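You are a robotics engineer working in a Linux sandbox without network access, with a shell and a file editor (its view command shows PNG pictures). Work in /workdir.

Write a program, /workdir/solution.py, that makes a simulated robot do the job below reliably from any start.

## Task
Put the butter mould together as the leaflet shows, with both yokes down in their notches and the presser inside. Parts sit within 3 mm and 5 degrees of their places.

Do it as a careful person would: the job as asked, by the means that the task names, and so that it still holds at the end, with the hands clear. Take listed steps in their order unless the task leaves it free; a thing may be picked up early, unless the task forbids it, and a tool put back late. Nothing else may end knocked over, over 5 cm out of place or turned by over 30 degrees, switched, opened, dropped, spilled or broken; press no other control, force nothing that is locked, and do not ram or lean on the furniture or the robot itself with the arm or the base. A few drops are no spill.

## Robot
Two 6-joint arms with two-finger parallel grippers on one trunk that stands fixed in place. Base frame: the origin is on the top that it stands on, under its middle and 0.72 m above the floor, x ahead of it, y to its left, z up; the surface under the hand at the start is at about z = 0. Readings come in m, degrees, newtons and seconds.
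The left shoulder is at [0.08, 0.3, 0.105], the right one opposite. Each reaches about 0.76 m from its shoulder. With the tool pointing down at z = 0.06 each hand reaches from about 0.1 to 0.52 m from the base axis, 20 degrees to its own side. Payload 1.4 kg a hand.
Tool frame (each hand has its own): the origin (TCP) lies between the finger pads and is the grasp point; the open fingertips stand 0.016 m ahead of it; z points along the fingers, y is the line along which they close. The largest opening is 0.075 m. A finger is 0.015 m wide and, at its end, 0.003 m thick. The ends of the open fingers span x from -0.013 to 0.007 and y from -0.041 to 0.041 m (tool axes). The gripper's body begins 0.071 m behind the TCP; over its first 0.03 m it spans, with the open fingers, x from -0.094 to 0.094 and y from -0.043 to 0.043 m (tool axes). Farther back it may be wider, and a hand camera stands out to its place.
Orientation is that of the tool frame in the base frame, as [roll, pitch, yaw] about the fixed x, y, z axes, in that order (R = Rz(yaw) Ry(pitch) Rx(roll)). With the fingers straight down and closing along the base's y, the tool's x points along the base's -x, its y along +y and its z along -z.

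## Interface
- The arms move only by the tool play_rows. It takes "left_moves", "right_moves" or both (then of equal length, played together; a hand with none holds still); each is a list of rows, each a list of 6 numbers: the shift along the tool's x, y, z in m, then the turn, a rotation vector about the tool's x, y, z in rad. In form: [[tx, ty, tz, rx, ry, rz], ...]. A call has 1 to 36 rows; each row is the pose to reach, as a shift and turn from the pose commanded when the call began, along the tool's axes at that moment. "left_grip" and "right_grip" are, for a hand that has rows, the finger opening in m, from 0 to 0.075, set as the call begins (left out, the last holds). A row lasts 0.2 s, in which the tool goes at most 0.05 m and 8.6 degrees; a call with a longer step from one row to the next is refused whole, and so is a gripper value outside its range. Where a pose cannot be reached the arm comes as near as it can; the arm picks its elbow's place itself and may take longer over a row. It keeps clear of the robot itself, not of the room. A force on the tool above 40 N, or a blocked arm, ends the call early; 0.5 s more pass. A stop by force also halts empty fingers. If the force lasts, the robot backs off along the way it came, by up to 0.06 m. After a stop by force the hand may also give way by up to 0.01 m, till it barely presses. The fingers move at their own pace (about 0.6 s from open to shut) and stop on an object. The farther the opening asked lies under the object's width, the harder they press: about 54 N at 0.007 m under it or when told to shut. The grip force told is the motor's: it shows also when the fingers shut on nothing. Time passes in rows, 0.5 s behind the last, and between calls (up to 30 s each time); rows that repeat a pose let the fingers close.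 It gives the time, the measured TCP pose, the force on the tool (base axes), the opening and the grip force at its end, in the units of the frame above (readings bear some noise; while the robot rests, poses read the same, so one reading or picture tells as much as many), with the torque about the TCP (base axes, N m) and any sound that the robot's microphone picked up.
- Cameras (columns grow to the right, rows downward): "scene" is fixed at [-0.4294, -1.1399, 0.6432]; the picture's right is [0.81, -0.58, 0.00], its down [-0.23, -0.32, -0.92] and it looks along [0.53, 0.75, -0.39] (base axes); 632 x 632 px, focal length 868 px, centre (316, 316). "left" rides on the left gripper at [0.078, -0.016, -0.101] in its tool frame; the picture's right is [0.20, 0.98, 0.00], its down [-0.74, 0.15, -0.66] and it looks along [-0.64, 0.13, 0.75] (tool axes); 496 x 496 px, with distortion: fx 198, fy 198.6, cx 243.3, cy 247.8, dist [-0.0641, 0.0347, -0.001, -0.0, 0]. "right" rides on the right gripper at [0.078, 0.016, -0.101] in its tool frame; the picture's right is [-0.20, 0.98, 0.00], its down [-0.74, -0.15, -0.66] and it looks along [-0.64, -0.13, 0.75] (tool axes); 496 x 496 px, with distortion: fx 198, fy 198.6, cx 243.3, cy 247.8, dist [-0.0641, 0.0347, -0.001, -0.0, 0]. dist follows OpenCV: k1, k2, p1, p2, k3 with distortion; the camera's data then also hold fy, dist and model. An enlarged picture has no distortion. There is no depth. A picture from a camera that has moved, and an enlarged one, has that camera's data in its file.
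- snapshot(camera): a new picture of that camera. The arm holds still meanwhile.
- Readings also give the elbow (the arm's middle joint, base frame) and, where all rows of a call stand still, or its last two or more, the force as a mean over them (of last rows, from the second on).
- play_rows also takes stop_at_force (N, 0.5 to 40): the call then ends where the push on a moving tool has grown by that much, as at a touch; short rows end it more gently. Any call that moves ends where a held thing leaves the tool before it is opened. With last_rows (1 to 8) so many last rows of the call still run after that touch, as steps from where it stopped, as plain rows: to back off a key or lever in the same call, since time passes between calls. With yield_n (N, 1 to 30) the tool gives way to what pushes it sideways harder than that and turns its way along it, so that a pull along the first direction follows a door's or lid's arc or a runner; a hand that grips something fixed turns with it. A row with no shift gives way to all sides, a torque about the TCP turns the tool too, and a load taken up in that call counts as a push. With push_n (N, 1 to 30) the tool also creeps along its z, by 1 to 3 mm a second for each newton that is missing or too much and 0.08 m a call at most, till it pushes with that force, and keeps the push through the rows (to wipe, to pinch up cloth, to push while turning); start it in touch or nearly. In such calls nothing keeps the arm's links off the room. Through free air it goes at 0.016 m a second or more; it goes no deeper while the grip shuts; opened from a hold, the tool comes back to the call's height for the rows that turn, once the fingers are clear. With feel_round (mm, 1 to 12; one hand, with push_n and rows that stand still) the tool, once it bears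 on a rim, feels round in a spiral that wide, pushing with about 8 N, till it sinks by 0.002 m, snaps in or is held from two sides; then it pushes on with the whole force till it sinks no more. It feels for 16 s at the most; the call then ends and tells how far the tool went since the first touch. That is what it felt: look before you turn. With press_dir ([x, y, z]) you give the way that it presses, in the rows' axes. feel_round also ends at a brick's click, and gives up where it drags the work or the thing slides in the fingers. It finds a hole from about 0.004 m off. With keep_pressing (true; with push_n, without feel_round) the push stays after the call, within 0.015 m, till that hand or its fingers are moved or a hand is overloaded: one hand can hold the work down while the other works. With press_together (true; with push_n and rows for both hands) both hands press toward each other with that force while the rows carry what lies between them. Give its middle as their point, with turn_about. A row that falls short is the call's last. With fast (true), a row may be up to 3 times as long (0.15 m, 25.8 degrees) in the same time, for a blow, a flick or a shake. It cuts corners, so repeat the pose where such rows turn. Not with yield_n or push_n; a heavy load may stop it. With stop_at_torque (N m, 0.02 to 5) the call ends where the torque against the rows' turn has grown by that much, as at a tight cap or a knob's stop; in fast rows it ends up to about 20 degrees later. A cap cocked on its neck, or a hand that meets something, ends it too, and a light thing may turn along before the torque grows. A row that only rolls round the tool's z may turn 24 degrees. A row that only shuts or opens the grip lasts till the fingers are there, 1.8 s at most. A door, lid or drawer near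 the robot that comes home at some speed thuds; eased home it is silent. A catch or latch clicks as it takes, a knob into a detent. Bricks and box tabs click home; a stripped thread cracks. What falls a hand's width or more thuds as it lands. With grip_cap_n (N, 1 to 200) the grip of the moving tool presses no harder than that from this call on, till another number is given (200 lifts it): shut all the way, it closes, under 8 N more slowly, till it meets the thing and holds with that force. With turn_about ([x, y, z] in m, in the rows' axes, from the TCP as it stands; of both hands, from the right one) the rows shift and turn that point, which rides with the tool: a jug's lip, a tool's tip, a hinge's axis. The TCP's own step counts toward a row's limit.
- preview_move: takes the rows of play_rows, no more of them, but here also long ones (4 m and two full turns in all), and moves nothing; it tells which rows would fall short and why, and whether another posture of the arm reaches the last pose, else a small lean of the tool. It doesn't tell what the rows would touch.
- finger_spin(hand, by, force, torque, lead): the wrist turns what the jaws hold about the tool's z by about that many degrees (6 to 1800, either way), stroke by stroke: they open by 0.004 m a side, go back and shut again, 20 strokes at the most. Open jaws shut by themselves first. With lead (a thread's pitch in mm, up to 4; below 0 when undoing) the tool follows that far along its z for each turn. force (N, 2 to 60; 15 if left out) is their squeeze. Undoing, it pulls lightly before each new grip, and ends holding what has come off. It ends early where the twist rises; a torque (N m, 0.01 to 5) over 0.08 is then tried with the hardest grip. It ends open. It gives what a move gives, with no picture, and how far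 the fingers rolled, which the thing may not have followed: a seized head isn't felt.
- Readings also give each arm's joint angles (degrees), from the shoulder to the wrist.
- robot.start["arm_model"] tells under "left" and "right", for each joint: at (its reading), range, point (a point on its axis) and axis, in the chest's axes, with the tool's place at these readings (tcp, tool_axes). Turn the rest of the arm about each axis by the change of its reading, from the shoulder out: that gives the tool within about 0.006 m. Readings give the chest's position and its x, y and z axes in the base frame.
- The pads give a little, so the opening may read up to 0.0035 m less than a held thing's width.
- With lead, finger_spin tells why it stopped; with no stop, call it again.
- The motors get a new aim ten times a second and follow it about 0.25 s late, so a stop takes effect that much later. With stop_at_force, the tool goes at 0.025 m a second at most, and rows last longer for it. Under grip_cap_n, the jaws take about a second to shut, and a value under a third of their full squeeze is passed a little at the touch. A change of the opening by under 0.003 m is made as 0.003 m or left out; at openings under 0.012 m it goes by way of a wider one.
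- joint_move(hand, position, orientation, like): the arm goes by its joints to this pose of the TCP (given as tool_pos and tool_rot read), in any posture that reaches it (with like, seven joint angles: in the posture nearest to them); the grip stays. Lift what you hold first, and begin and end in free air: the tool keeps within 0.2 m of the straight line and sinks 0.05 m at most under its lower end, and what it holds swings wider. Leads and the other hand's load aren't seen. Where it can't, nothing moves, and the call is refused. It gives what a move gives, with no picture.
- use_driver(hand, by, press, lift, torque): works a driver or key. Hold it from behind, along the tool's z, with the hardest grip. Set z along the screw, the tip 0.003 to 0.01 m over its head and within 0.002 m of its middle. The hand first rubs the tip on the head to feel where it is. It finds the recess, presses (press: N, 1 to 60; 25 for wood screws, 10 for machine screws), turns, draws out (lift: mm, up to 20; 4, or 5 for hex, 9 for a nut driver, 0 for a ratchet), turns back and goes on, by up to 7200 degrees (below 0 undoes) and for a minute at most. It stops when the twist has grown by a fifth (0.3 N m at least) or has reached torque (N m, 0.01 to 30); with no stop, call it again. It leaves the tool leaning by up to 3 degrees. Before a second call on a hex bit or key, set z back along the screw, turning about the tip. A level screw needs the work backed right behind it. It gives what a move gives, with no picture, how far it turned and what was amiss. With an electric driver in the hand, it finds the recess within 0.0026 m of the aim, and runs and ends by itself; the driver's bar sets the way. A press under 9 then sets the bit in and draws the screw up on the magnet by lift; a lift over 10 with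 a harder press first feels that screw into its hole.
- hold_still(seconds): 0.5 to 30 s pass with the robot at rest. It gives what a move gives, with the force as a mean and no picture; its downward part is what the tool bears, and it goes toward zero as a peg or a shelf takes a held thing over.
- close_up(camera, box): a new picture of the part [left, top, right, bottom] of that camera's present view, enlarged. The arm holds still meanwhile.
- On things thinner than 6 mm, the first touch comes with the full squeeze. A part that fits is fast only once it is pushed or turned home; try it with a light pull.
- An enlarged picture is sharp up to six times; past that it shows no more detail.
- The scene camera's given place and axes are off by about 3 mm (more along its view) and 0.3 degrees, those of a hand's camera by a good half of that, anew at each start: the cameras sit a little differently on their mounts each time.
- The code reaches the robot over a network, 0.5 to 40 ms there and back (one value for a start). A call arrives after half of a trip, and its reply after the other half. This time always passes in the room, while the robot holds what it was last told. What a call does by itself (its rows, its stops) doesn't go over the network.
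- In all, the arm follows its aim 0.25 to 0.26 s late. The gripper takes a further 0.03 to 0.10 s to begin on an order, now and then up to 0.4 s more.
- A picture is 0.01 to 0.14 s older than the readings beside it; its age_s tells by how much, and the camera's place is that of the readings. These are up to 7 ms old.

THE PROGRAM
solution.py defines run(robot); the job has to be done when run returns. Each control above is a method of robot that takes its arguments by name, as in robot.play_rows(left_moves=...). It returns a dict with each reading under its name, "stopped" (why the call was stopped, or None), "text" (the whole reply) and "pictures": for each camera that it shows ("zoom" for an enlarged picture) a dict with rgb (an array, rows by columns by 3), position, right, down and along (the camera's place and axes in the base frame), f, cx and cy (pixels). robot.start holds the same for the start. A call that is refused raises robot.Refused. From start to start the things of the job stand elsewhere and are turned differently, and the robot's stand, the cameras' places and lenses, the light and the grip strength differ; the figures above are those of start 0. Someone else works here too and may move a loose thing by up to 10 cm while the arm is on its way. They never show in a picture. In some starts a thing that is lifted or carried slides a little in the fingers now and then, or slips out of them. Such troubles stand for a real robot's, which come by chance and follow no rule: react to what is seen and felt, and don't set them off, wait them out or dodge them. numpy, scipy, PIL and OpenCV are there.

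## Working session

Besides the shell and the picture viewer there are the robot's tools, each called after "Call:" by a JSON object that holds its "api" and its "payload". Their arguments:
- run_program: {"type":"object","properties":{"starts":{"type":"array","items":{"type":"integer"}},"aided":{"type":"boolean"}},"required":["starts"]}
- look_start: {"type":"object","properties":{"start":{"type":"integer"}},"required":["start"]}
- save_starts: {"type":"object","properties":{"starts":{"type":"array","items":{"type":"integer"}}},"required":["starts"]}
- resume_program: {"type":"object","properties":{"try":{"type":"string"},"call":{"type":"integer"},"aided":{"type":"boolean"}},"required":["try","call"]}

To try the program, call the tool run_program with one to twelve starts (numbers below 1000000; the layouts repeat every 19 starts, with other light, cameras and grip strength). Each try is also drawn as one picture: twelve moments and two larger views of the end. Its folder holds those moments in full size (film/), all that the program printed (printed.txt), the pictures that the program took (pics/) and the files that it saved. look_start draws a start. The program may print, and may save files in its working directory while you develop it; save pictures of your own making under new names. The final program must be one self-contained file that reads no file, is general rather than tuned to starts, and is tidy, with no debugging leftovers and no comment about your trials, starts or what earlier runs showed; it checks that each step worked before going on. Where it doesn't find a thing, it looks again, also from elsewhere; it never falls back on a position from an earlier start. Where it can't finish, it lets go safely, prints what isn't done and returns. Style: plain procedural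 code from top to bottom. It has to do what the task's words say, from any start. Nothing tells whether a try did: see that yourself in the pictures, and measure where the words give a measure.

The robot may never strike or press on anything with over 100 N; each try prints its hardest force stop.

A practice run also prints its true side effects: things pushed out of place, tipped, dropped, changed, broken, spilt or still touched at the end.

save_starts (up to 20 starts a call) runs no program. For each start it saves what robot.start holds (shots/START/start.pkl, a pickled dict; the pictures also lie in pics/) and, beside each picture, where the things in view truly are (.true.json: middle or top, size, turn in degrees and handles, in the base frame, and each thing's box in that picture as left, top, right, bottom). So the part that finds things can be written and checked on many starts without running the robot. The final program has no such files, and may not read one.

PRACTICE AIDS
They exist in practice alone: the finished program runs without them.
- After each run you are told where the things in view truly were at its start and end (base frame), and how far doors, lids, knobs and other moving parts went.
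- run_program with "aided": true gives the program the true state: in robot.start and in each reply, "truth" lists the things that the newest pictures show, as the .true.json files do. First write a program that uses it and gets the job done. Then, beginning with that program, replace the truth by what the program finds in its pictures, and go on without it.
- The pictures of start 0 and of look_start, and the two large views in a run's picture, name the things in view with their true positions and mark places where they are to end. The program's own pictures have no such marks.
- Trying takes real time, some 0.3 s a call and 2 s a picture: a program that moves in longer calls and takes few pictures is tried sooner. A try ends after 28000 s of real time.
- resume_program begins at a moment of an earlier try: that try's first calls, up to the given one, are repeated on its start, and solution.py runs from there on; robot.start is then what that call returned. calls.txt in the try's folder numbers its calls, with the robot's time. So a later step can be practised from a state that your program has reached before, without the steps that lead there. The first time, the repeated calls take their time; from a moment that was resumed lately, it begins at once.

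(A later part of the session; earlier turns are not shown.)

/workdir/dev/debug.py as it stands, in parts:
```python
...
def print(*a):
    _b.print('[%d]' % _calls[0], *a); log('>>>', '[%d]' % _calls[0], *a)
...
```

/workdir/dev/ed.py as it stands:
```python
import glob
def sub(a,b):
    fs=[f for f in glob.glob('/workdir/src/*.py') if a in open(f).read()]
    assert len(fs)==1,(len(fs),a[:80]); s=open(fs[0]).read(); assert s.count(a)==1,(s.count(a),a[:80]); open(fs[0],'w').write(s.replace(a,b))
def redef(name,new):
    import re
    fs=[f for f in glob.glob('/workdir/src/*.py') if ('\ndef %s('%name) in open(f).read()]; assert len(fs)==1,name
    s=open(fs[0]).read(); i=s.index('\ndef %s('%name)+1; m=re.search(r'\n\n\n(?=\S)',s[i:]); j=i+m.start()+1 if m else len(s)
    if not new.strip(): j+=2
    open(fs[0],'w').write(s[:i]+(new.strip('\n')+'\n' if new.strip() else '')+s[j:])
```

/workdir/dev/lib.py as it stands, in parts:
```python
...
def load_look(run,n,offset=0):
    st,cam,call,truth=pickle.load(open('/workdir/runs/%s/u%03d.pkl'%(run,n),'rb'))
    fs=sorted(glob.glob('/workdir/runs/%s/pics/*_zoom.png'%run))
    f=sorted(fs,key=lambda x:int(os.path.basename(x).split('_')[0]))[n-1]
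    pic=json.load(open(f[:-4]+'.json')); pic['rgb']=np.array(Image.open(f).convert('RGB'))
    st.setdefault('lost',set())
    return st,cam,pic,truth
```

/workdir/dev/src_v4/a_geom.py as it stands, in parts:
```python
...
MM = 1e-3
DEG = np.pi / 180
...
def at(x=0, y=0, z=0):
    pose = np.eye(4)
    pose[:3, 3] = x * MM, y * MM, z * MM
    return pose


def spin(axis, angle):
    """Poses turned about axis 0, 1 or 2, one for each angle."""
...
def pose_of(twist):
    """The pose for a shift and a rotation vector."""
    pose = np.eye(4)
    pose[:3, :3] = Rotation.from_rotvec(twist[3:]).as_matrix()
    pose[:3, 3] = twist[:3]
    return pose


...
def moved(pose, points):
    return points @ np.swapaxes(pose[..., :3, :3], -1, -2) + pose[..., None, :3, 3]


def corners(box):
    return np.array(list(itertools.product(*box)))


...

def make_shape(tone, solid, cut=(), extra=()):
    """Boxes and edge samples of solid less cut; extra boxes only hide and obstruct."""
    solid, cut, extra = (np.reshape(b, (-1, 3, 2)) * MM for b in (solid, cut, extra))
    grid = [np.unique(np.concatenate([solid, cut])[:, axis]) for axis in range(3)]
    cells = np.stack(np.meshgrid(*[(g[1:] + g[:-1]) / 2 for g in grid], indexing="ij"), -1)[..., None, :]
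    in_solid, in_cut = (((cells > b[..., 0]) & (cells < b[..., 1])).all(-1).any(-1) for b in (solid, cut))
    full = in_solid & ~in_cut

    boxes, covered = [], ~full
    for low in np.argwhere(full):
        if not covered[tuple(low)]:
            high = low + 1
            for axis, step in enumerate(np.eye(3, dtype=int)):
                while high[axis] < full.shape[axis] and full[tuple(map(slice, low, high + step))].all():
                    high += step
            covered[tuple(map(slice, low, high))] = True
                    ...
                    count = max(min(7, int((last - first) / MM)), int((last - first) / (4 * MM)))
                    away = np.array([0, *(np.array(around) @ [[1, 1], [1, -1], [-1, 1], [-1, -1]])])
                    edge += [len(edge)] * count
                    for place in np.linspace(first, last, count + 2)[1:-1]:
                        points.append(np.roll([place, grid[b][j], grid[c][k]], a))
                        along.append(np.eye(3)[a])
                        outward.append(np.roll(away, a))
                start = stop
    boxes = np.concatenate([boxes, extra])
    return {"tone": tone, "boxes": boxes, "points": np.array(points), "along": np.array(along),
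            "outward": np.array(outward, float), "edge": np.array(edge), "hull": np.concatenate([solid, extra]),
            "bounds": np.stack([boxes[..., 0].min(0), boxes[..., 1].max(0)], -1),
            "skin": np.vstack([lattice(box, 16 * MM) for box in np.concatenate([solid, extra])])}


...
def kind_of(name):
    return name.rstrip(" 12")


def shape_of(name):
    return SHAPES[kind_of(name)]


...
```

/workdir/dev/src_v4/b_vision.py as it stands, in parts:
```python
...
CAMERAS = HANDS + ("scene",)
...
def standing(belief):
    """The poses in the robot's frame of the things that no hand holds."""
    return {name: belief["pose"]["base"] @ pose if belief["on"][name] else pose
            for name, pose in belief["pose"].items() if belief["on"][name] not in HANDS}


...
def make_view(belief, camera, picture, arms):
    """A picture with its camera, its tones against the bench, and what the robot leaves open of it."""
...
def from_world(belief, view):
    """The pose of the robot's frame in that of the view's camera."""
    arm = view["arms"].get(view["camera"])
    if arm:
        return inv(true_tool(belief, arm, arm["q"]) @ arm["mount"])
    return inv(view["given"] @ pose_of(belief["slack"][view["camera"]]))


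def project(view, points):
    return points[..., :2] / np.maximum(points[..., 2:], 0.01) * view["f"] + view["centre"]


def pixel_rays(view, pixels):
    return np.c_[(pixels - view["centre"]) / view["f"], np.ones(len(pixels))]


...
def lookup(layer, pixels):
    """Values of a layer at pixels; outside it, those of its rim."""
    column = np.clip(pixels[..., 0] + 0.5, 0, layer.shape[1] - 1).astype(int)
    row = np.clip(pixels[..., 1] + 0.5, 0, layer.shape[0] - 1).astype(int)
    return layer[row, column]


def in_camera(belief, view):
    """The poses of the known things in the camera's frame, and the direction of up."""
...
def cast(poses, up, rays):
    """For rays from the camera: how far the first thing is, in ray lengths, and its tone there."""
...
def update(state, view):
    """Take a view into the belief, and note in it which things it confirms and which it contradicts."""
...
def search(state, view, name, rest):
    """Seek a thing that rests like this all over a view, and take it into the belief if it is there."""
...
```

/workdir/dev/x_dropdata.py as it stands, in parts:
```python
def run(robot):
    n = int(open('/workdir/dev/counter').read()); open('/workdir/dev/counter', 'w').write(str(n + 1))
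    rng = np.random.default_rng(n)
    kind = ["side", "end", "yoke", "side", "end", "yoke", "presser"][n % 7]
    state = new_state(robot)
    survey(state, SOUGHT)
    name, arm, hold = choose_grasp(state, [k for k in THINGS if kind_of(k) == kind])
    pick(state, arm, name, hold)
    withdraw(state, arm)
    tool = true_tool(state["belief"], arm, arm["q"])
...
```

View /tmp/m.png

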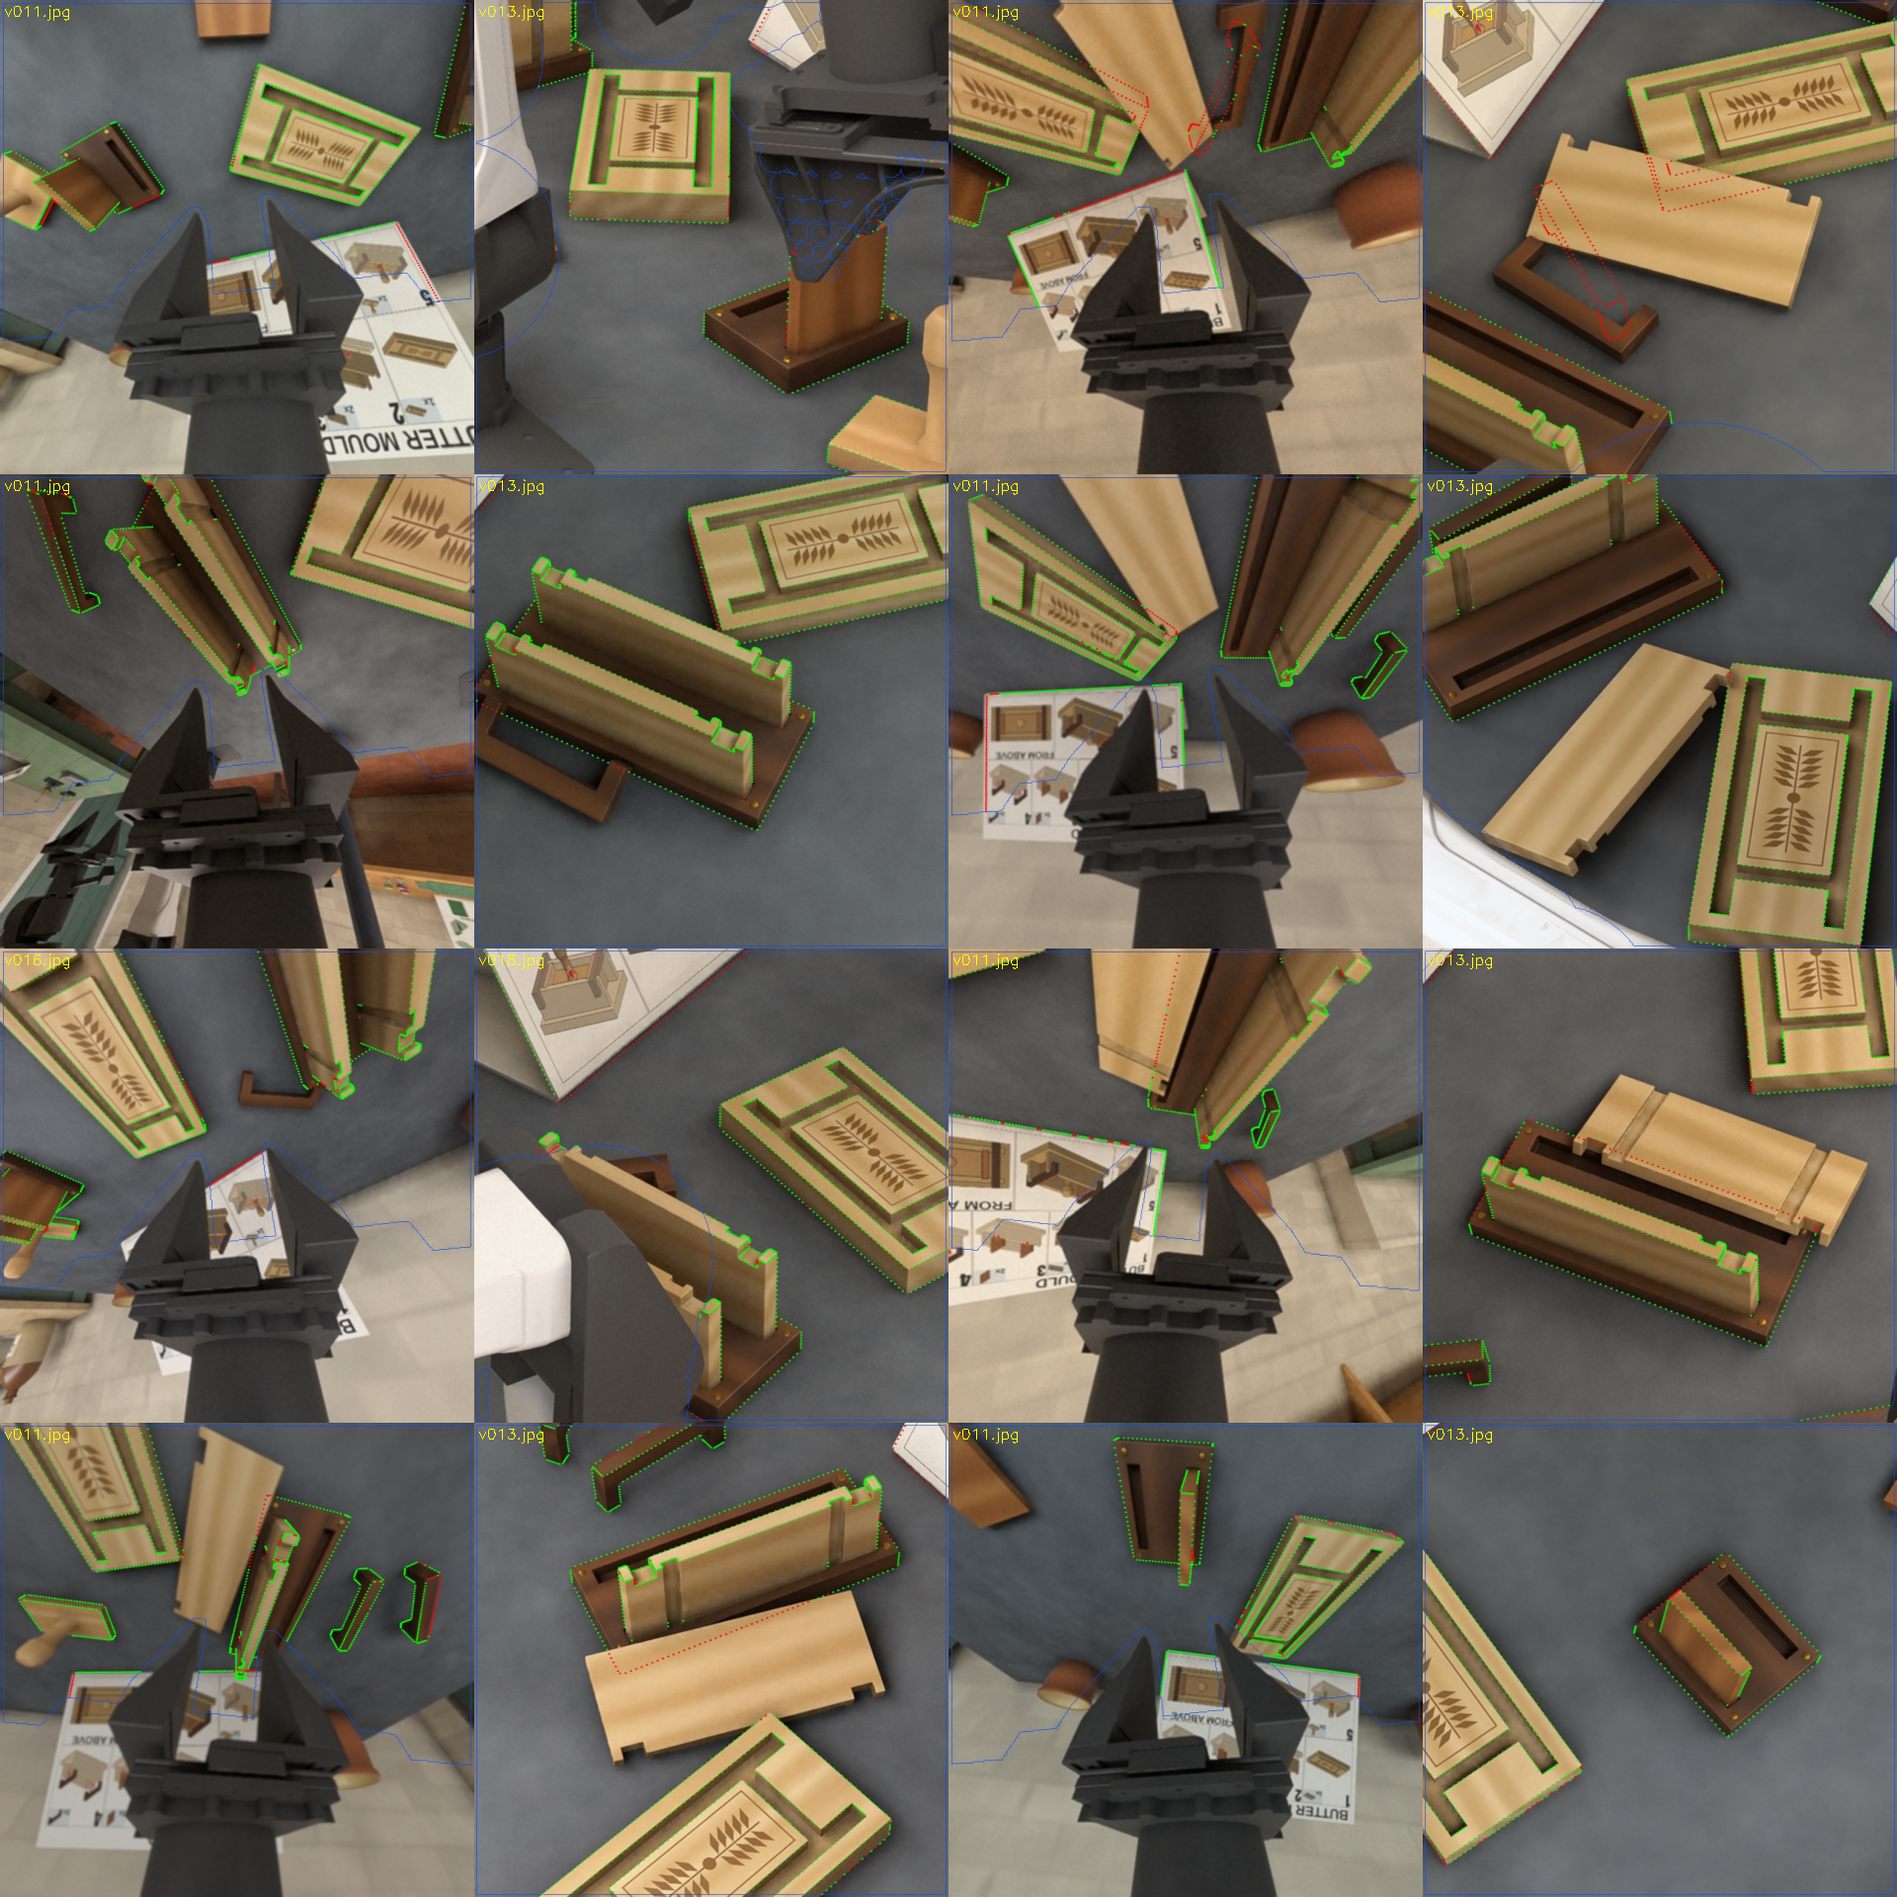

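```bash
cd /workdir; cat > /tmp/e1.py <<'EOF'
import sys; sys.path.insert(0,'/workdir/dev')
from ed import *
sub('''def make_shape(tone,''','''def within(boxes, points):
    return ((points[..., None, :] > boxes[..., 0]) & (points[..., None, :] < boxes[..., 1])).all(-1).any(-1)


def face_samples(boxes, bounds):
    """Points scattered over the outside of some boxes, and the normal at each."""
    rng = np.random.default_rng(0)
    points = rng.uniform(bounds[:, 0] - MM, bounds[:, 1] + MM, (30000, 3))
    normals = rng.choice(np.r_[np.eye(3), -np.eye(3)], len(points))
    on_face = within(boxes, points - MM * normals) & ~within(boxes, points + MM * normals)
    return np.float32([points[on_face][:400], normals[on_face][:400]])


def make_shape(tone,''')
sub('''-1)[..., None, :]
    in_solid, in_cut = (((cells > b[..., 0]) & (cells < b[..., 1])).all(-1).any(-1) for b in (solid, cut))
    full = in_solid & ~in_cut
''','''-1)
    full = within(solid, cells) & ~within(cut, cells)
''')
sub('''    boxes = np.concatenate([boxes, extra])
''','''    boxes = np.concatenate([boxes, extra])
    bounds = np.stack([boxes[..., 0].min(0), boxes[..., 1].max(0)], -1)
''')
sub('''            "bounds": np.stack([boxes[..., 0].min(0), boxes[..., 1].max(0)], -1),
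''','''            "bounds": bounds, "middle": at(*bounds.mean(1) / MM), "faces": face_samples(boxes, bounds),
''')
EOF
python3 /tmp/e1.py
cat > dev/tumble.py <<'EOF'
RELIEF_CELL = 2 * MM


def relief_cells(points):
    return (points[..., :2] + np.float32([0, 0.85])) / RELIEF_CELL


def relief(belief):
    """A map of how high the known things stand over the bench."""
    heights = np.zeros((850, 330), np.float32)
    for name, pose in standing(belief).items():
        for box in shape_of(name)["boxes"] if name != "leaflet" else ():
            points = moved(pose, corners(box))
            outline = cv2.convexHull(relief_cells(points).round().astype(np.int32))
            heights = np.maximum(heights, cv2.fillConvexPoly(heights * 0, outline, points[:, 2].max()))
    return cv2.erode(heights, np.ones((3, 3)))


def misfit(tones, expected):
    return (((tones - expected) / np.float32([0.35, 0.17])) ** 2).sum(-1)


def backdrop(belief, view):
    """For each pixel: its tones, how badly the known things explain them, and how deep these things lie."""
    world = inv(from_world(belief, view))
    rays = pixel_rays(view, np.indices(view["open"].shape)[::-1].reshape(2, -1).T)
    depth, expected = cast(*in_camera(belief, view), rays)
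    tones = view["tones"].reshape(-1, 2)
    bench = np.isinf(depth)
    expected[bench, 0] = tones[bench, 0]
    depth[bench] = -world[2, 3] / (rays[bench] @ world[2, :3]).clip(None, -0.01)
    spots = moved(world, rays * depth[:, None])
    shown = view["open"].ravel() & (np.abs(spots[:, :2] - [0.28, 0]) < [0.33, 0.8]).all(1)
    layers = np.c_[tones, misfit(tones, expected).clip(0, 4), depth * shown]
    return layers.reshape(*view["open"].shape, 4).astype(np.float32), spots


def tumbled_poses(belief, view, name, rng):
    """The poses, lying or leaning in any way, in which a part best covers what the known things leave unexplained."""
    shape, world = shape_of(name), from_world(belief, view).astype(np.float32)
    top, upright, red = shape["tone"]
    layers, spots = backdrop(belief, view)
    heights = relief(belief)

    def rested(tries, count):
        """The poses lowered till they touch what is under them, and their scores."""
        points, normals = shape["faces"][:, :count]
        tries = tries.astype(np.float32)
        points = moved(tries, points)
        rise = (lookup(heights, relief_cells(points)) - points[..., 2]).max(1)
        floor = -moved(tries, corners(shape["bounds"]) if kind_of(name) != "presser" else shape["skin"])[..., 2].min(1)
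        rise = np.maximum(np.clip(0, rise - 11 * MM, rise + MM), floor)
        tries[:, 2, 3] += rise
        points[..., 2] += rise[:, None]
        normals = normals @ tries[:, :3, :3].swapaxes(1, 2)
        points = moved(world, points)
        facing = (-(normals @ world[:3, :3].T * points).sum(2) / norm(points, axis=2)).clip(0)
        seen = cv2.remap(layers, project(view, points).astype(np.float32), None, cv2.INTER_NEAREST)
        tones = np.stack([upright + (top - upright) * normals[..., 2].clip(0), np.full(facing.shape, red, np.float32)], -1)
        gain = seen[..., 2] - misfit(seen[..., :2], tones).clip(0, 6)
        return tries, (gain * facing * (points[..., 2] < seen[..., 3] + 5 * MM)).mean(1)

    gain = (layers[..., 2] - misfit(layers[..., :2], [(top + upright) / 2, red]) > 1.5) & (layers[..., 3] > 0)
    spots = spots[cv2.erode(gain.astype(np.uint8), np.ones((3, 3))).ravel() > 0]
    if len(spots) < 60:
        return []
    count = 6000
    tries = spin(2, rng.uniform(0, 2 * np.pi, count))
    tries[:, :3, :3] @= (Rotation.from_rotvec(rng.normal(size=(count, 3)) * 14 * DEG)
                         * Rotation.create_group("O")[rng.integers(24, size=count)]).as_matrix()
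    tries[:, :2, 3] = rng.choice(spots, count)[:, :2] + rng.normal(size=(count, 2)) * 12 * MM
    tries, score = rested(tries @ inv(shape["middle"]), 120)
    tries = tries[np.argsort(-score)[:40]]
    for scatter in (14, 12, 10, 8, 6, 5, 4, 3, 2, 2):
        steps = rng.normal(size=(len(tries), 30, 6)) * scatter * ([MM] * 3 + [DEG] * 3) * (rng.random((len(tries), 30, 6)) < 0.6)
        steps[:, 0] = 0
        steps = np.array([pose_of(step) for step in steps.reshape(-1, 6)]).reshape(len(tries), 30, 4, 4)
        tries, score = rested((tries[:, None] @ shape["middle"] @ steps @ inv(shape["middle"])).reshape(-1, 4, 4), 400)
        best = score.reshape(-1, 30).argmax(1) + 30 * np.arange(len(steps))
        best = best[np.argsort(-score[best])[:max(len(best) * 7 // 8, 12)]]
        tries, score = tries[best], score[best]
    return list(zip(tries.astype(float), score))
EOF
cat > dev/t_tumble.py <<'EOF'
exec(open('/workdir/dev/lib.py').read()); exec(open('/workdir/dev/tumble.py').read())
import re
def cases(runs):
    for run in runs:
        m = re.search(r'DROPPED (.*) (left|right) look (\d+)', open('/workdir/runs/%s/printed.txt' % run).read())
        if not m: continue
        name, n = m.group(1), int(m.group(3))
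        T = [t for t in load_look(run, n + 3)[3] + load_look(run, n + 4)[3] + load_look(run, n + 5)[3] + load_look(run, n + 6)[3] if kind_of(name)[:5] in t['name'].split()[-1]]
        T = max(T, key=lambda t: t['tilt'])
        for k in range(n + 1, n + 7):
            st, cam, pic, truth = load_look(run, k)
            yield run, k, name, T, st, make_view(st['belief'], cam, pic, st['arms'])
if __name__ == '__main__':
  for run, k, name, T, st, view in cases(sys.argv[1:]):
    st['trusted'] = set(CAMERAS); update(st, view)
    t = time.time(); r = tumbled_poses(st['belief'], view, name, st['rng'])
    print(run, k, view['camera'], name, 'tilt', T['tilt'], '%.1fs' % (time.time() - t), end=' ')
    for p, s in r[:3]:
        print('| %.2f' % s, (((p @ shape_of(name)['middle'])[:3, 3] - T['centre']) * 1e3).round().astype(int), '%.0f' % np.degrees(np.arccos(p[2, 2].clip(-1, 1))), end=' ')
    print()
EOF
python3 dev/t_tumble.py 023_start{0,1,2,3,5,6,7,8,9,11}
```

```text
023_start0 11 right end 1 tilt 90 1.3s | 0.25 [5 5 8] 93 | 0.24 [0 2 8] 79 | 0.23 [1 2 7] 80 
023_start0 12 scene end 1 tilt 90 1.7s | 0.23 [395 480  33] 18 | 0.21 [400 480  38] 9 | 0.21 [400 475  39] 14 
023_start0 13 scene end 1 tilt 90 1.9s | 0.01 [208 219  76] 83 | 0.01 [223 197  92] 18 | 0.01 [198 198  74] 94 
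023_start0 14 right end 1 tilt 90 1.2s | 1.30 [3 2 1] 90 | 1.29 [0 2 1] 90 | 1.29 [0 1 2] 90 
023_start0 15 right end 1 tilt 90 1.2s | 0.46 [ 0 -1  4] 88 | 0.46 [0 0 5] 83 | 0.46 [ 0 -1  3] 90 
023_start0 16 right end 1 tilt 90 1.2s | 0.16 [ 380 -223   45] 137 | 0.16 [ 377 -200   45] 134 | 0.16 [ 374 -209   35] 6 
023_start1 11 right presser tilt 0 1.3s | 0.66 [-15 -10   6] 5 | 0.65 [-16 -12   5] 5 | 0.63 [-17 -16   6] 5 
023_start1 12 scene presser tilt 0 1.7s | 0.95 [ -6 -31  12] 29 | 0.91 [-2 -6  3] 3 | 0.89 [ -4 -27   9] 25 
023_start1 13 scene presser tilt 0 1.8s | 0.93 [ -7 -26  12] 21 | 0.92 [-5 -6  4] 4 | 0.92 [-2 -4  5] 4 
023_start1 14 right presser tilt 0 1.2s | 0.25 [178 -71 -10] 119 | 0.23 [145 -71  15] 70 | 0.23 [178 -63  -4] 138 
023_start1 15 right presser tilt 0 1.2s | 0.86 [-2 -7  3] 3 | 0.85 [-4 -4  3] 1 | 0.85 [-6 -7  4] 4 
023_start1 16 right presser tilt 0 1.1s | 0.46 [-250 -647    1] 69 | 0.45 [-264 -658   -5] 73 | 0.43 [-259 -723  -15] 85 
023_start2 11 right side 2 tilt 66 1.2s | 0.87 [-15  -2   1] 92 | 0.87 [-15  -5   2] 89 | 0.86 [-16  -3   3] 87 
023_start2 12 scene side 2 tilt 66 1.6s | 1.26 [-9  8 13] 79 | 1.23 [-16  18  31] 64 | 1.18 [-10   9  11] 98 
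023_start2 13 scene side 2 tilt 66 1.8s | 1.23 [-8  8 13] 77 | 1.23 [-9  7 13] 78 | 1.20 [-7  7 10] 82 
023_start2 14 right side 2 tilt 66 1.2s | 0.77 [-4 -4 13] 114 | 0.68 [-7 -6 17] 117 | 0.67 [ 201 -223   43] 19 
023_start2 15 right side 2 tilt 66 1.2s | 0.73 [-6 -6  4] 104 | 0.73 [-6 -7  7] 108 | 0.70 [-1 -7  5] 108 
023_start2 16 right side 2 tilt 66 1.2s | 0.58 [ 195 -222   39] 15 | 0.58 [ 198 -233   33] 166 | 0.57 [ 186 -158   43] 162 
023_start3 11 right yoke 1 tilt 120 1.2s | 0.91 [-46 421  10] 164 | 0.90 [-47 430   7] 165 | 0.88 [-45 422   9] 63 
023_start3 12 scene yoke 1 tilt 120 1.6s | 0.39 [ 184 -197   34] 64 | 0.38 [ 186 -187   32] 110 | 0.38 [ 187 -185   35] 107 
023_start3 13 scene yoke 1 tilt 120 1.9s | 0.42 [-4 -2 -2] 102 | 0.42 [-12  22  35] 139 | 0.40 [-7 17 15] 149 
023_start3 14 right yoke 1 tilt 120 1.2s | 0.85 [-212  424    4] 77 | 0.85 [-214  426    9] 143 | 0.84 [-212  431    1] 75 
023_start3 15 right yoke 1 tilt 120 1.2s | 0.42 [ 173 -211   34] 56 | 0.42 [ 166 -212   36] 59 | 0.41 [ 168 -211   33] 66 
023_start3 16 right yoke 1 tilt 120 1.2s | 0.48 [ 169 -360   29] 121 | 0.47 [ 163 -341   19] 33 | 0.45 [ 160 -351   20] 29 
023_start5 13 right end 2 tilt 90 1.2s | 0.10 [439 277  45] 42 | 0.08 [434 264  44] 146 | 0.08 [438 267  44] 51 
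023_start5 14 scene end 2 tilt 90 1.6s | 1.04 [-4  6  5] 87 | 1.04 [-4  5  5] 88 | 1.04 [-2  5  5] 89 
023_start5 15 scene end 2 tilt 90 1.6s | 0.96 [-3  3  5] 85 | 0.96 [-2  3  2] 89 | 0.94 [-5  4  4] 94 
023_start5 16 right end 2 tilt 90 1.1s | 0.90 [-4  0  1] 91 | 0.90 [-3  0  2] 90 | 0.89 [-4  0  3] 91 
023_start5 17 right end 2 tilt 90 1.2s | 0.12 [-3  4 14] 76 | 0.11 [27 16 36] 101 | 0.09 [26 -6 33] 84 
023_start5 18 right end 2 tilt 90 1.1s | 0.48 [  -4 -551   20] 91 | 0.46 [  -4 -555   18] 91 | 0.46 [  -3 -541   28] 94 
023_start6 11 right side 2 tilt 72 1.2s | 0.94 [ 7  0 -3] 83 | 0.93 [ 1 -4 -3] 81 | 0.93 [ 2 -3 -6] 86 
023_start6 12 scene side 2 tilt 72 1.6s | 1.08 [ 0 -5  4] 70 | 1.08 [ 0 -5  5] 71 | 1.07 [-2 -4  4] 74 
023_start6 13 scene side 2 tilt 72 1.9s | 1.07 [ 1 -4  5] 71 | 1.06 [ 0 -4  4] 69 | 1.04 [ 3 -4  4] 108 
023_start6 14 right side 2 tilt 72 1.1s | 1.09 [ 2 -2 -3] 79 | 1.08 [ 0 -2 -2] 78 | 1.07 [ 1  0 -4] 101 
023_start6 15 right side 2 tilt 72 1.2s | 1.14 [-2 -3  0] 74 | 1.12 [-1 -2  1] 74 | 1.12 [-2 -2  0] 75 
023_start6 16 right side 2 tilt 72 1.2s | 0.66 [ 264 -127   32] 162 | 0.65 [ 264 -125   30] 159 | 0.64 [ 265 -132   33] 166 
023_start7 16 right yoke 2 tilt 90 1.2s | 0.38 [-12  -2  21] 74 | 0.27 [ 105 -217   46] 111 | 0.25 [-28 -21  47] 89 
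023_start7 17 scene yoke 2 tilt 90 1.6s | 0.95 [-189  618   15] 147 | 0.95 [-188  618   16] 151 | 0.95 [-190  621   18] 148 
023_start7 18 scene yoke 2 tilt 90 2.0s | 0.01 [ 123 -113   48] 99 | 0.00 [ 127 -127   51] 78 | 0.00 [ 132 -103   51] 110 
023_start7 19 right yoke 2 tilt 90 1.2s | 0.76 [-226  551   17] 150 | 0.75 [-234  561   14] 79 | 0.75 [-230  567   12] 78 
023_start7 20 right yoke 2 tilt 90 1.2s | 0.44 [169 280  20] 109 | 0.42 [176 297  22] 158 | 0.42 [188 304  11] 80 
023_start7 21 right yoke 2 tilt 90 1.1s | 0.68 [ 116 -237   37] 37 | 0.67 [ 114 -238   37] 37 | 0.66 [ 111 -235   33] 55 
023_start8 11 left side 2 tilt 73 1.1s | 0.76 [ 6  4 -5] 98 | 0.73 [2 9 4] 103 | 0.73 [ 273 -141   43] 165 
023_start8 12 scene side 2 tilt 73 1.6s | 1.14 [-1  9  9] 107 | 1.12 [-1  9 10] 104 | 1.11 [2 6 4] 104 
023_start8 13 scene side 2 tilt 73 1.8s | 1.18 [2 6 1] 73 | 1.15 [1 8 6] 71 | 1.11 [-1 10 11] 109 
023_start8 14 left side 2 tilt 73 1.1s | 0.90 [ 2  1 -6] 96 | 0.89 [1 4 1] 107 | 0.88 [1 6 0] 102 
023_start8 15 left side 2 tilt 73 1.1s | 0.88 [-3  8  4] 107 | 0.86 [-3  7  0] 107 | 0.86 [0 7 2] 107 
023_start8 16 left side 2 tilt 73 1.1s | 0.80 [-143  586   75] 90 | 0.80 [-135  566   76] 92 | 0.80 [-143  586   75] 89 
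023_start9 11 left side 1 tilt 105 1.2s | 1.40 [ 7 -3 -4] 93 | 1.38 [ 5 -3 -2] 93 | 1.38 [ 8 -3 -3] 98 
023_start9 12 scene side 1 tilt 105 1.6s | 1.39 [ 5 -8  6] 101 | 1.32 [ 8  2 -2] 82 | 1.29 [ 8  1 -4] 88 
023_start9 13 scene side 1 tilt 105 1.9s | 1.42 [ 5 -6  3] 103 | 1.39 [ 7 -7  3] 104 | 1.33 [  1 -17  20] 100 
023_start9 14 left side 1 tilt 105 1.2s | 1.01 [ 7 -5 -1] 101 | 0.98 [ 8 -1 -2] 81 | 0.97 [ 6  0 -1] 84 
023_start9 15 left side 1 tilt 105 1.1s | 0.81 [7 0 3] 100 | 0.70 [10 -6 -1] 100 | 0.69 [ 7 -3  3] 105 
023_start9 16 left side 1 tilt 105 1.1s | 0.59 [-128  629   24] 177 | 0.59 [-127  623   27] 176 | 0.58 [-126  611   34] 173 
023_start11 11 right end 2 tilt 92 1.2s | 0.80 [-9  0 -1] 81 | 0.80 [-10   3   3] 77 | 0.80 [-10   3   4] 76 
023_start11 12 scene end 2 tilt 92 1.6s | 1.26 [-5  2  0] 90 | 1.25 [-5  2  2] 91 | 1.25 [-5  4  2] 93 
023_start11 13 scene end 2 tilt 92 1.7s | 0.05 [-8 18 23] 22 | 0.05 [19 24 36] 141 | 0.05 [ 88 421  48] 166 
023_start11 14 right end 2 tilt 92 1.1s | 0.16 [295 250  28] 22 | 0.15 [320 226  35] 124 | 0.14 [324 305  36] 134 
023_start11 15 right end 2 tilt 92 1.1s | 0.94 [-6 -1  0] 88 | 0.93 [-4 -3 -2] 89 | 0.93 [-7 -1  0] 89 
023_start11 16 right end 2 tilt 92 1.1s | 1.15 [-5 -3 -4] 89 | 1.13 [-5 -2 -1] 85 | 1.11 [-6  0 -1] 90 
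```

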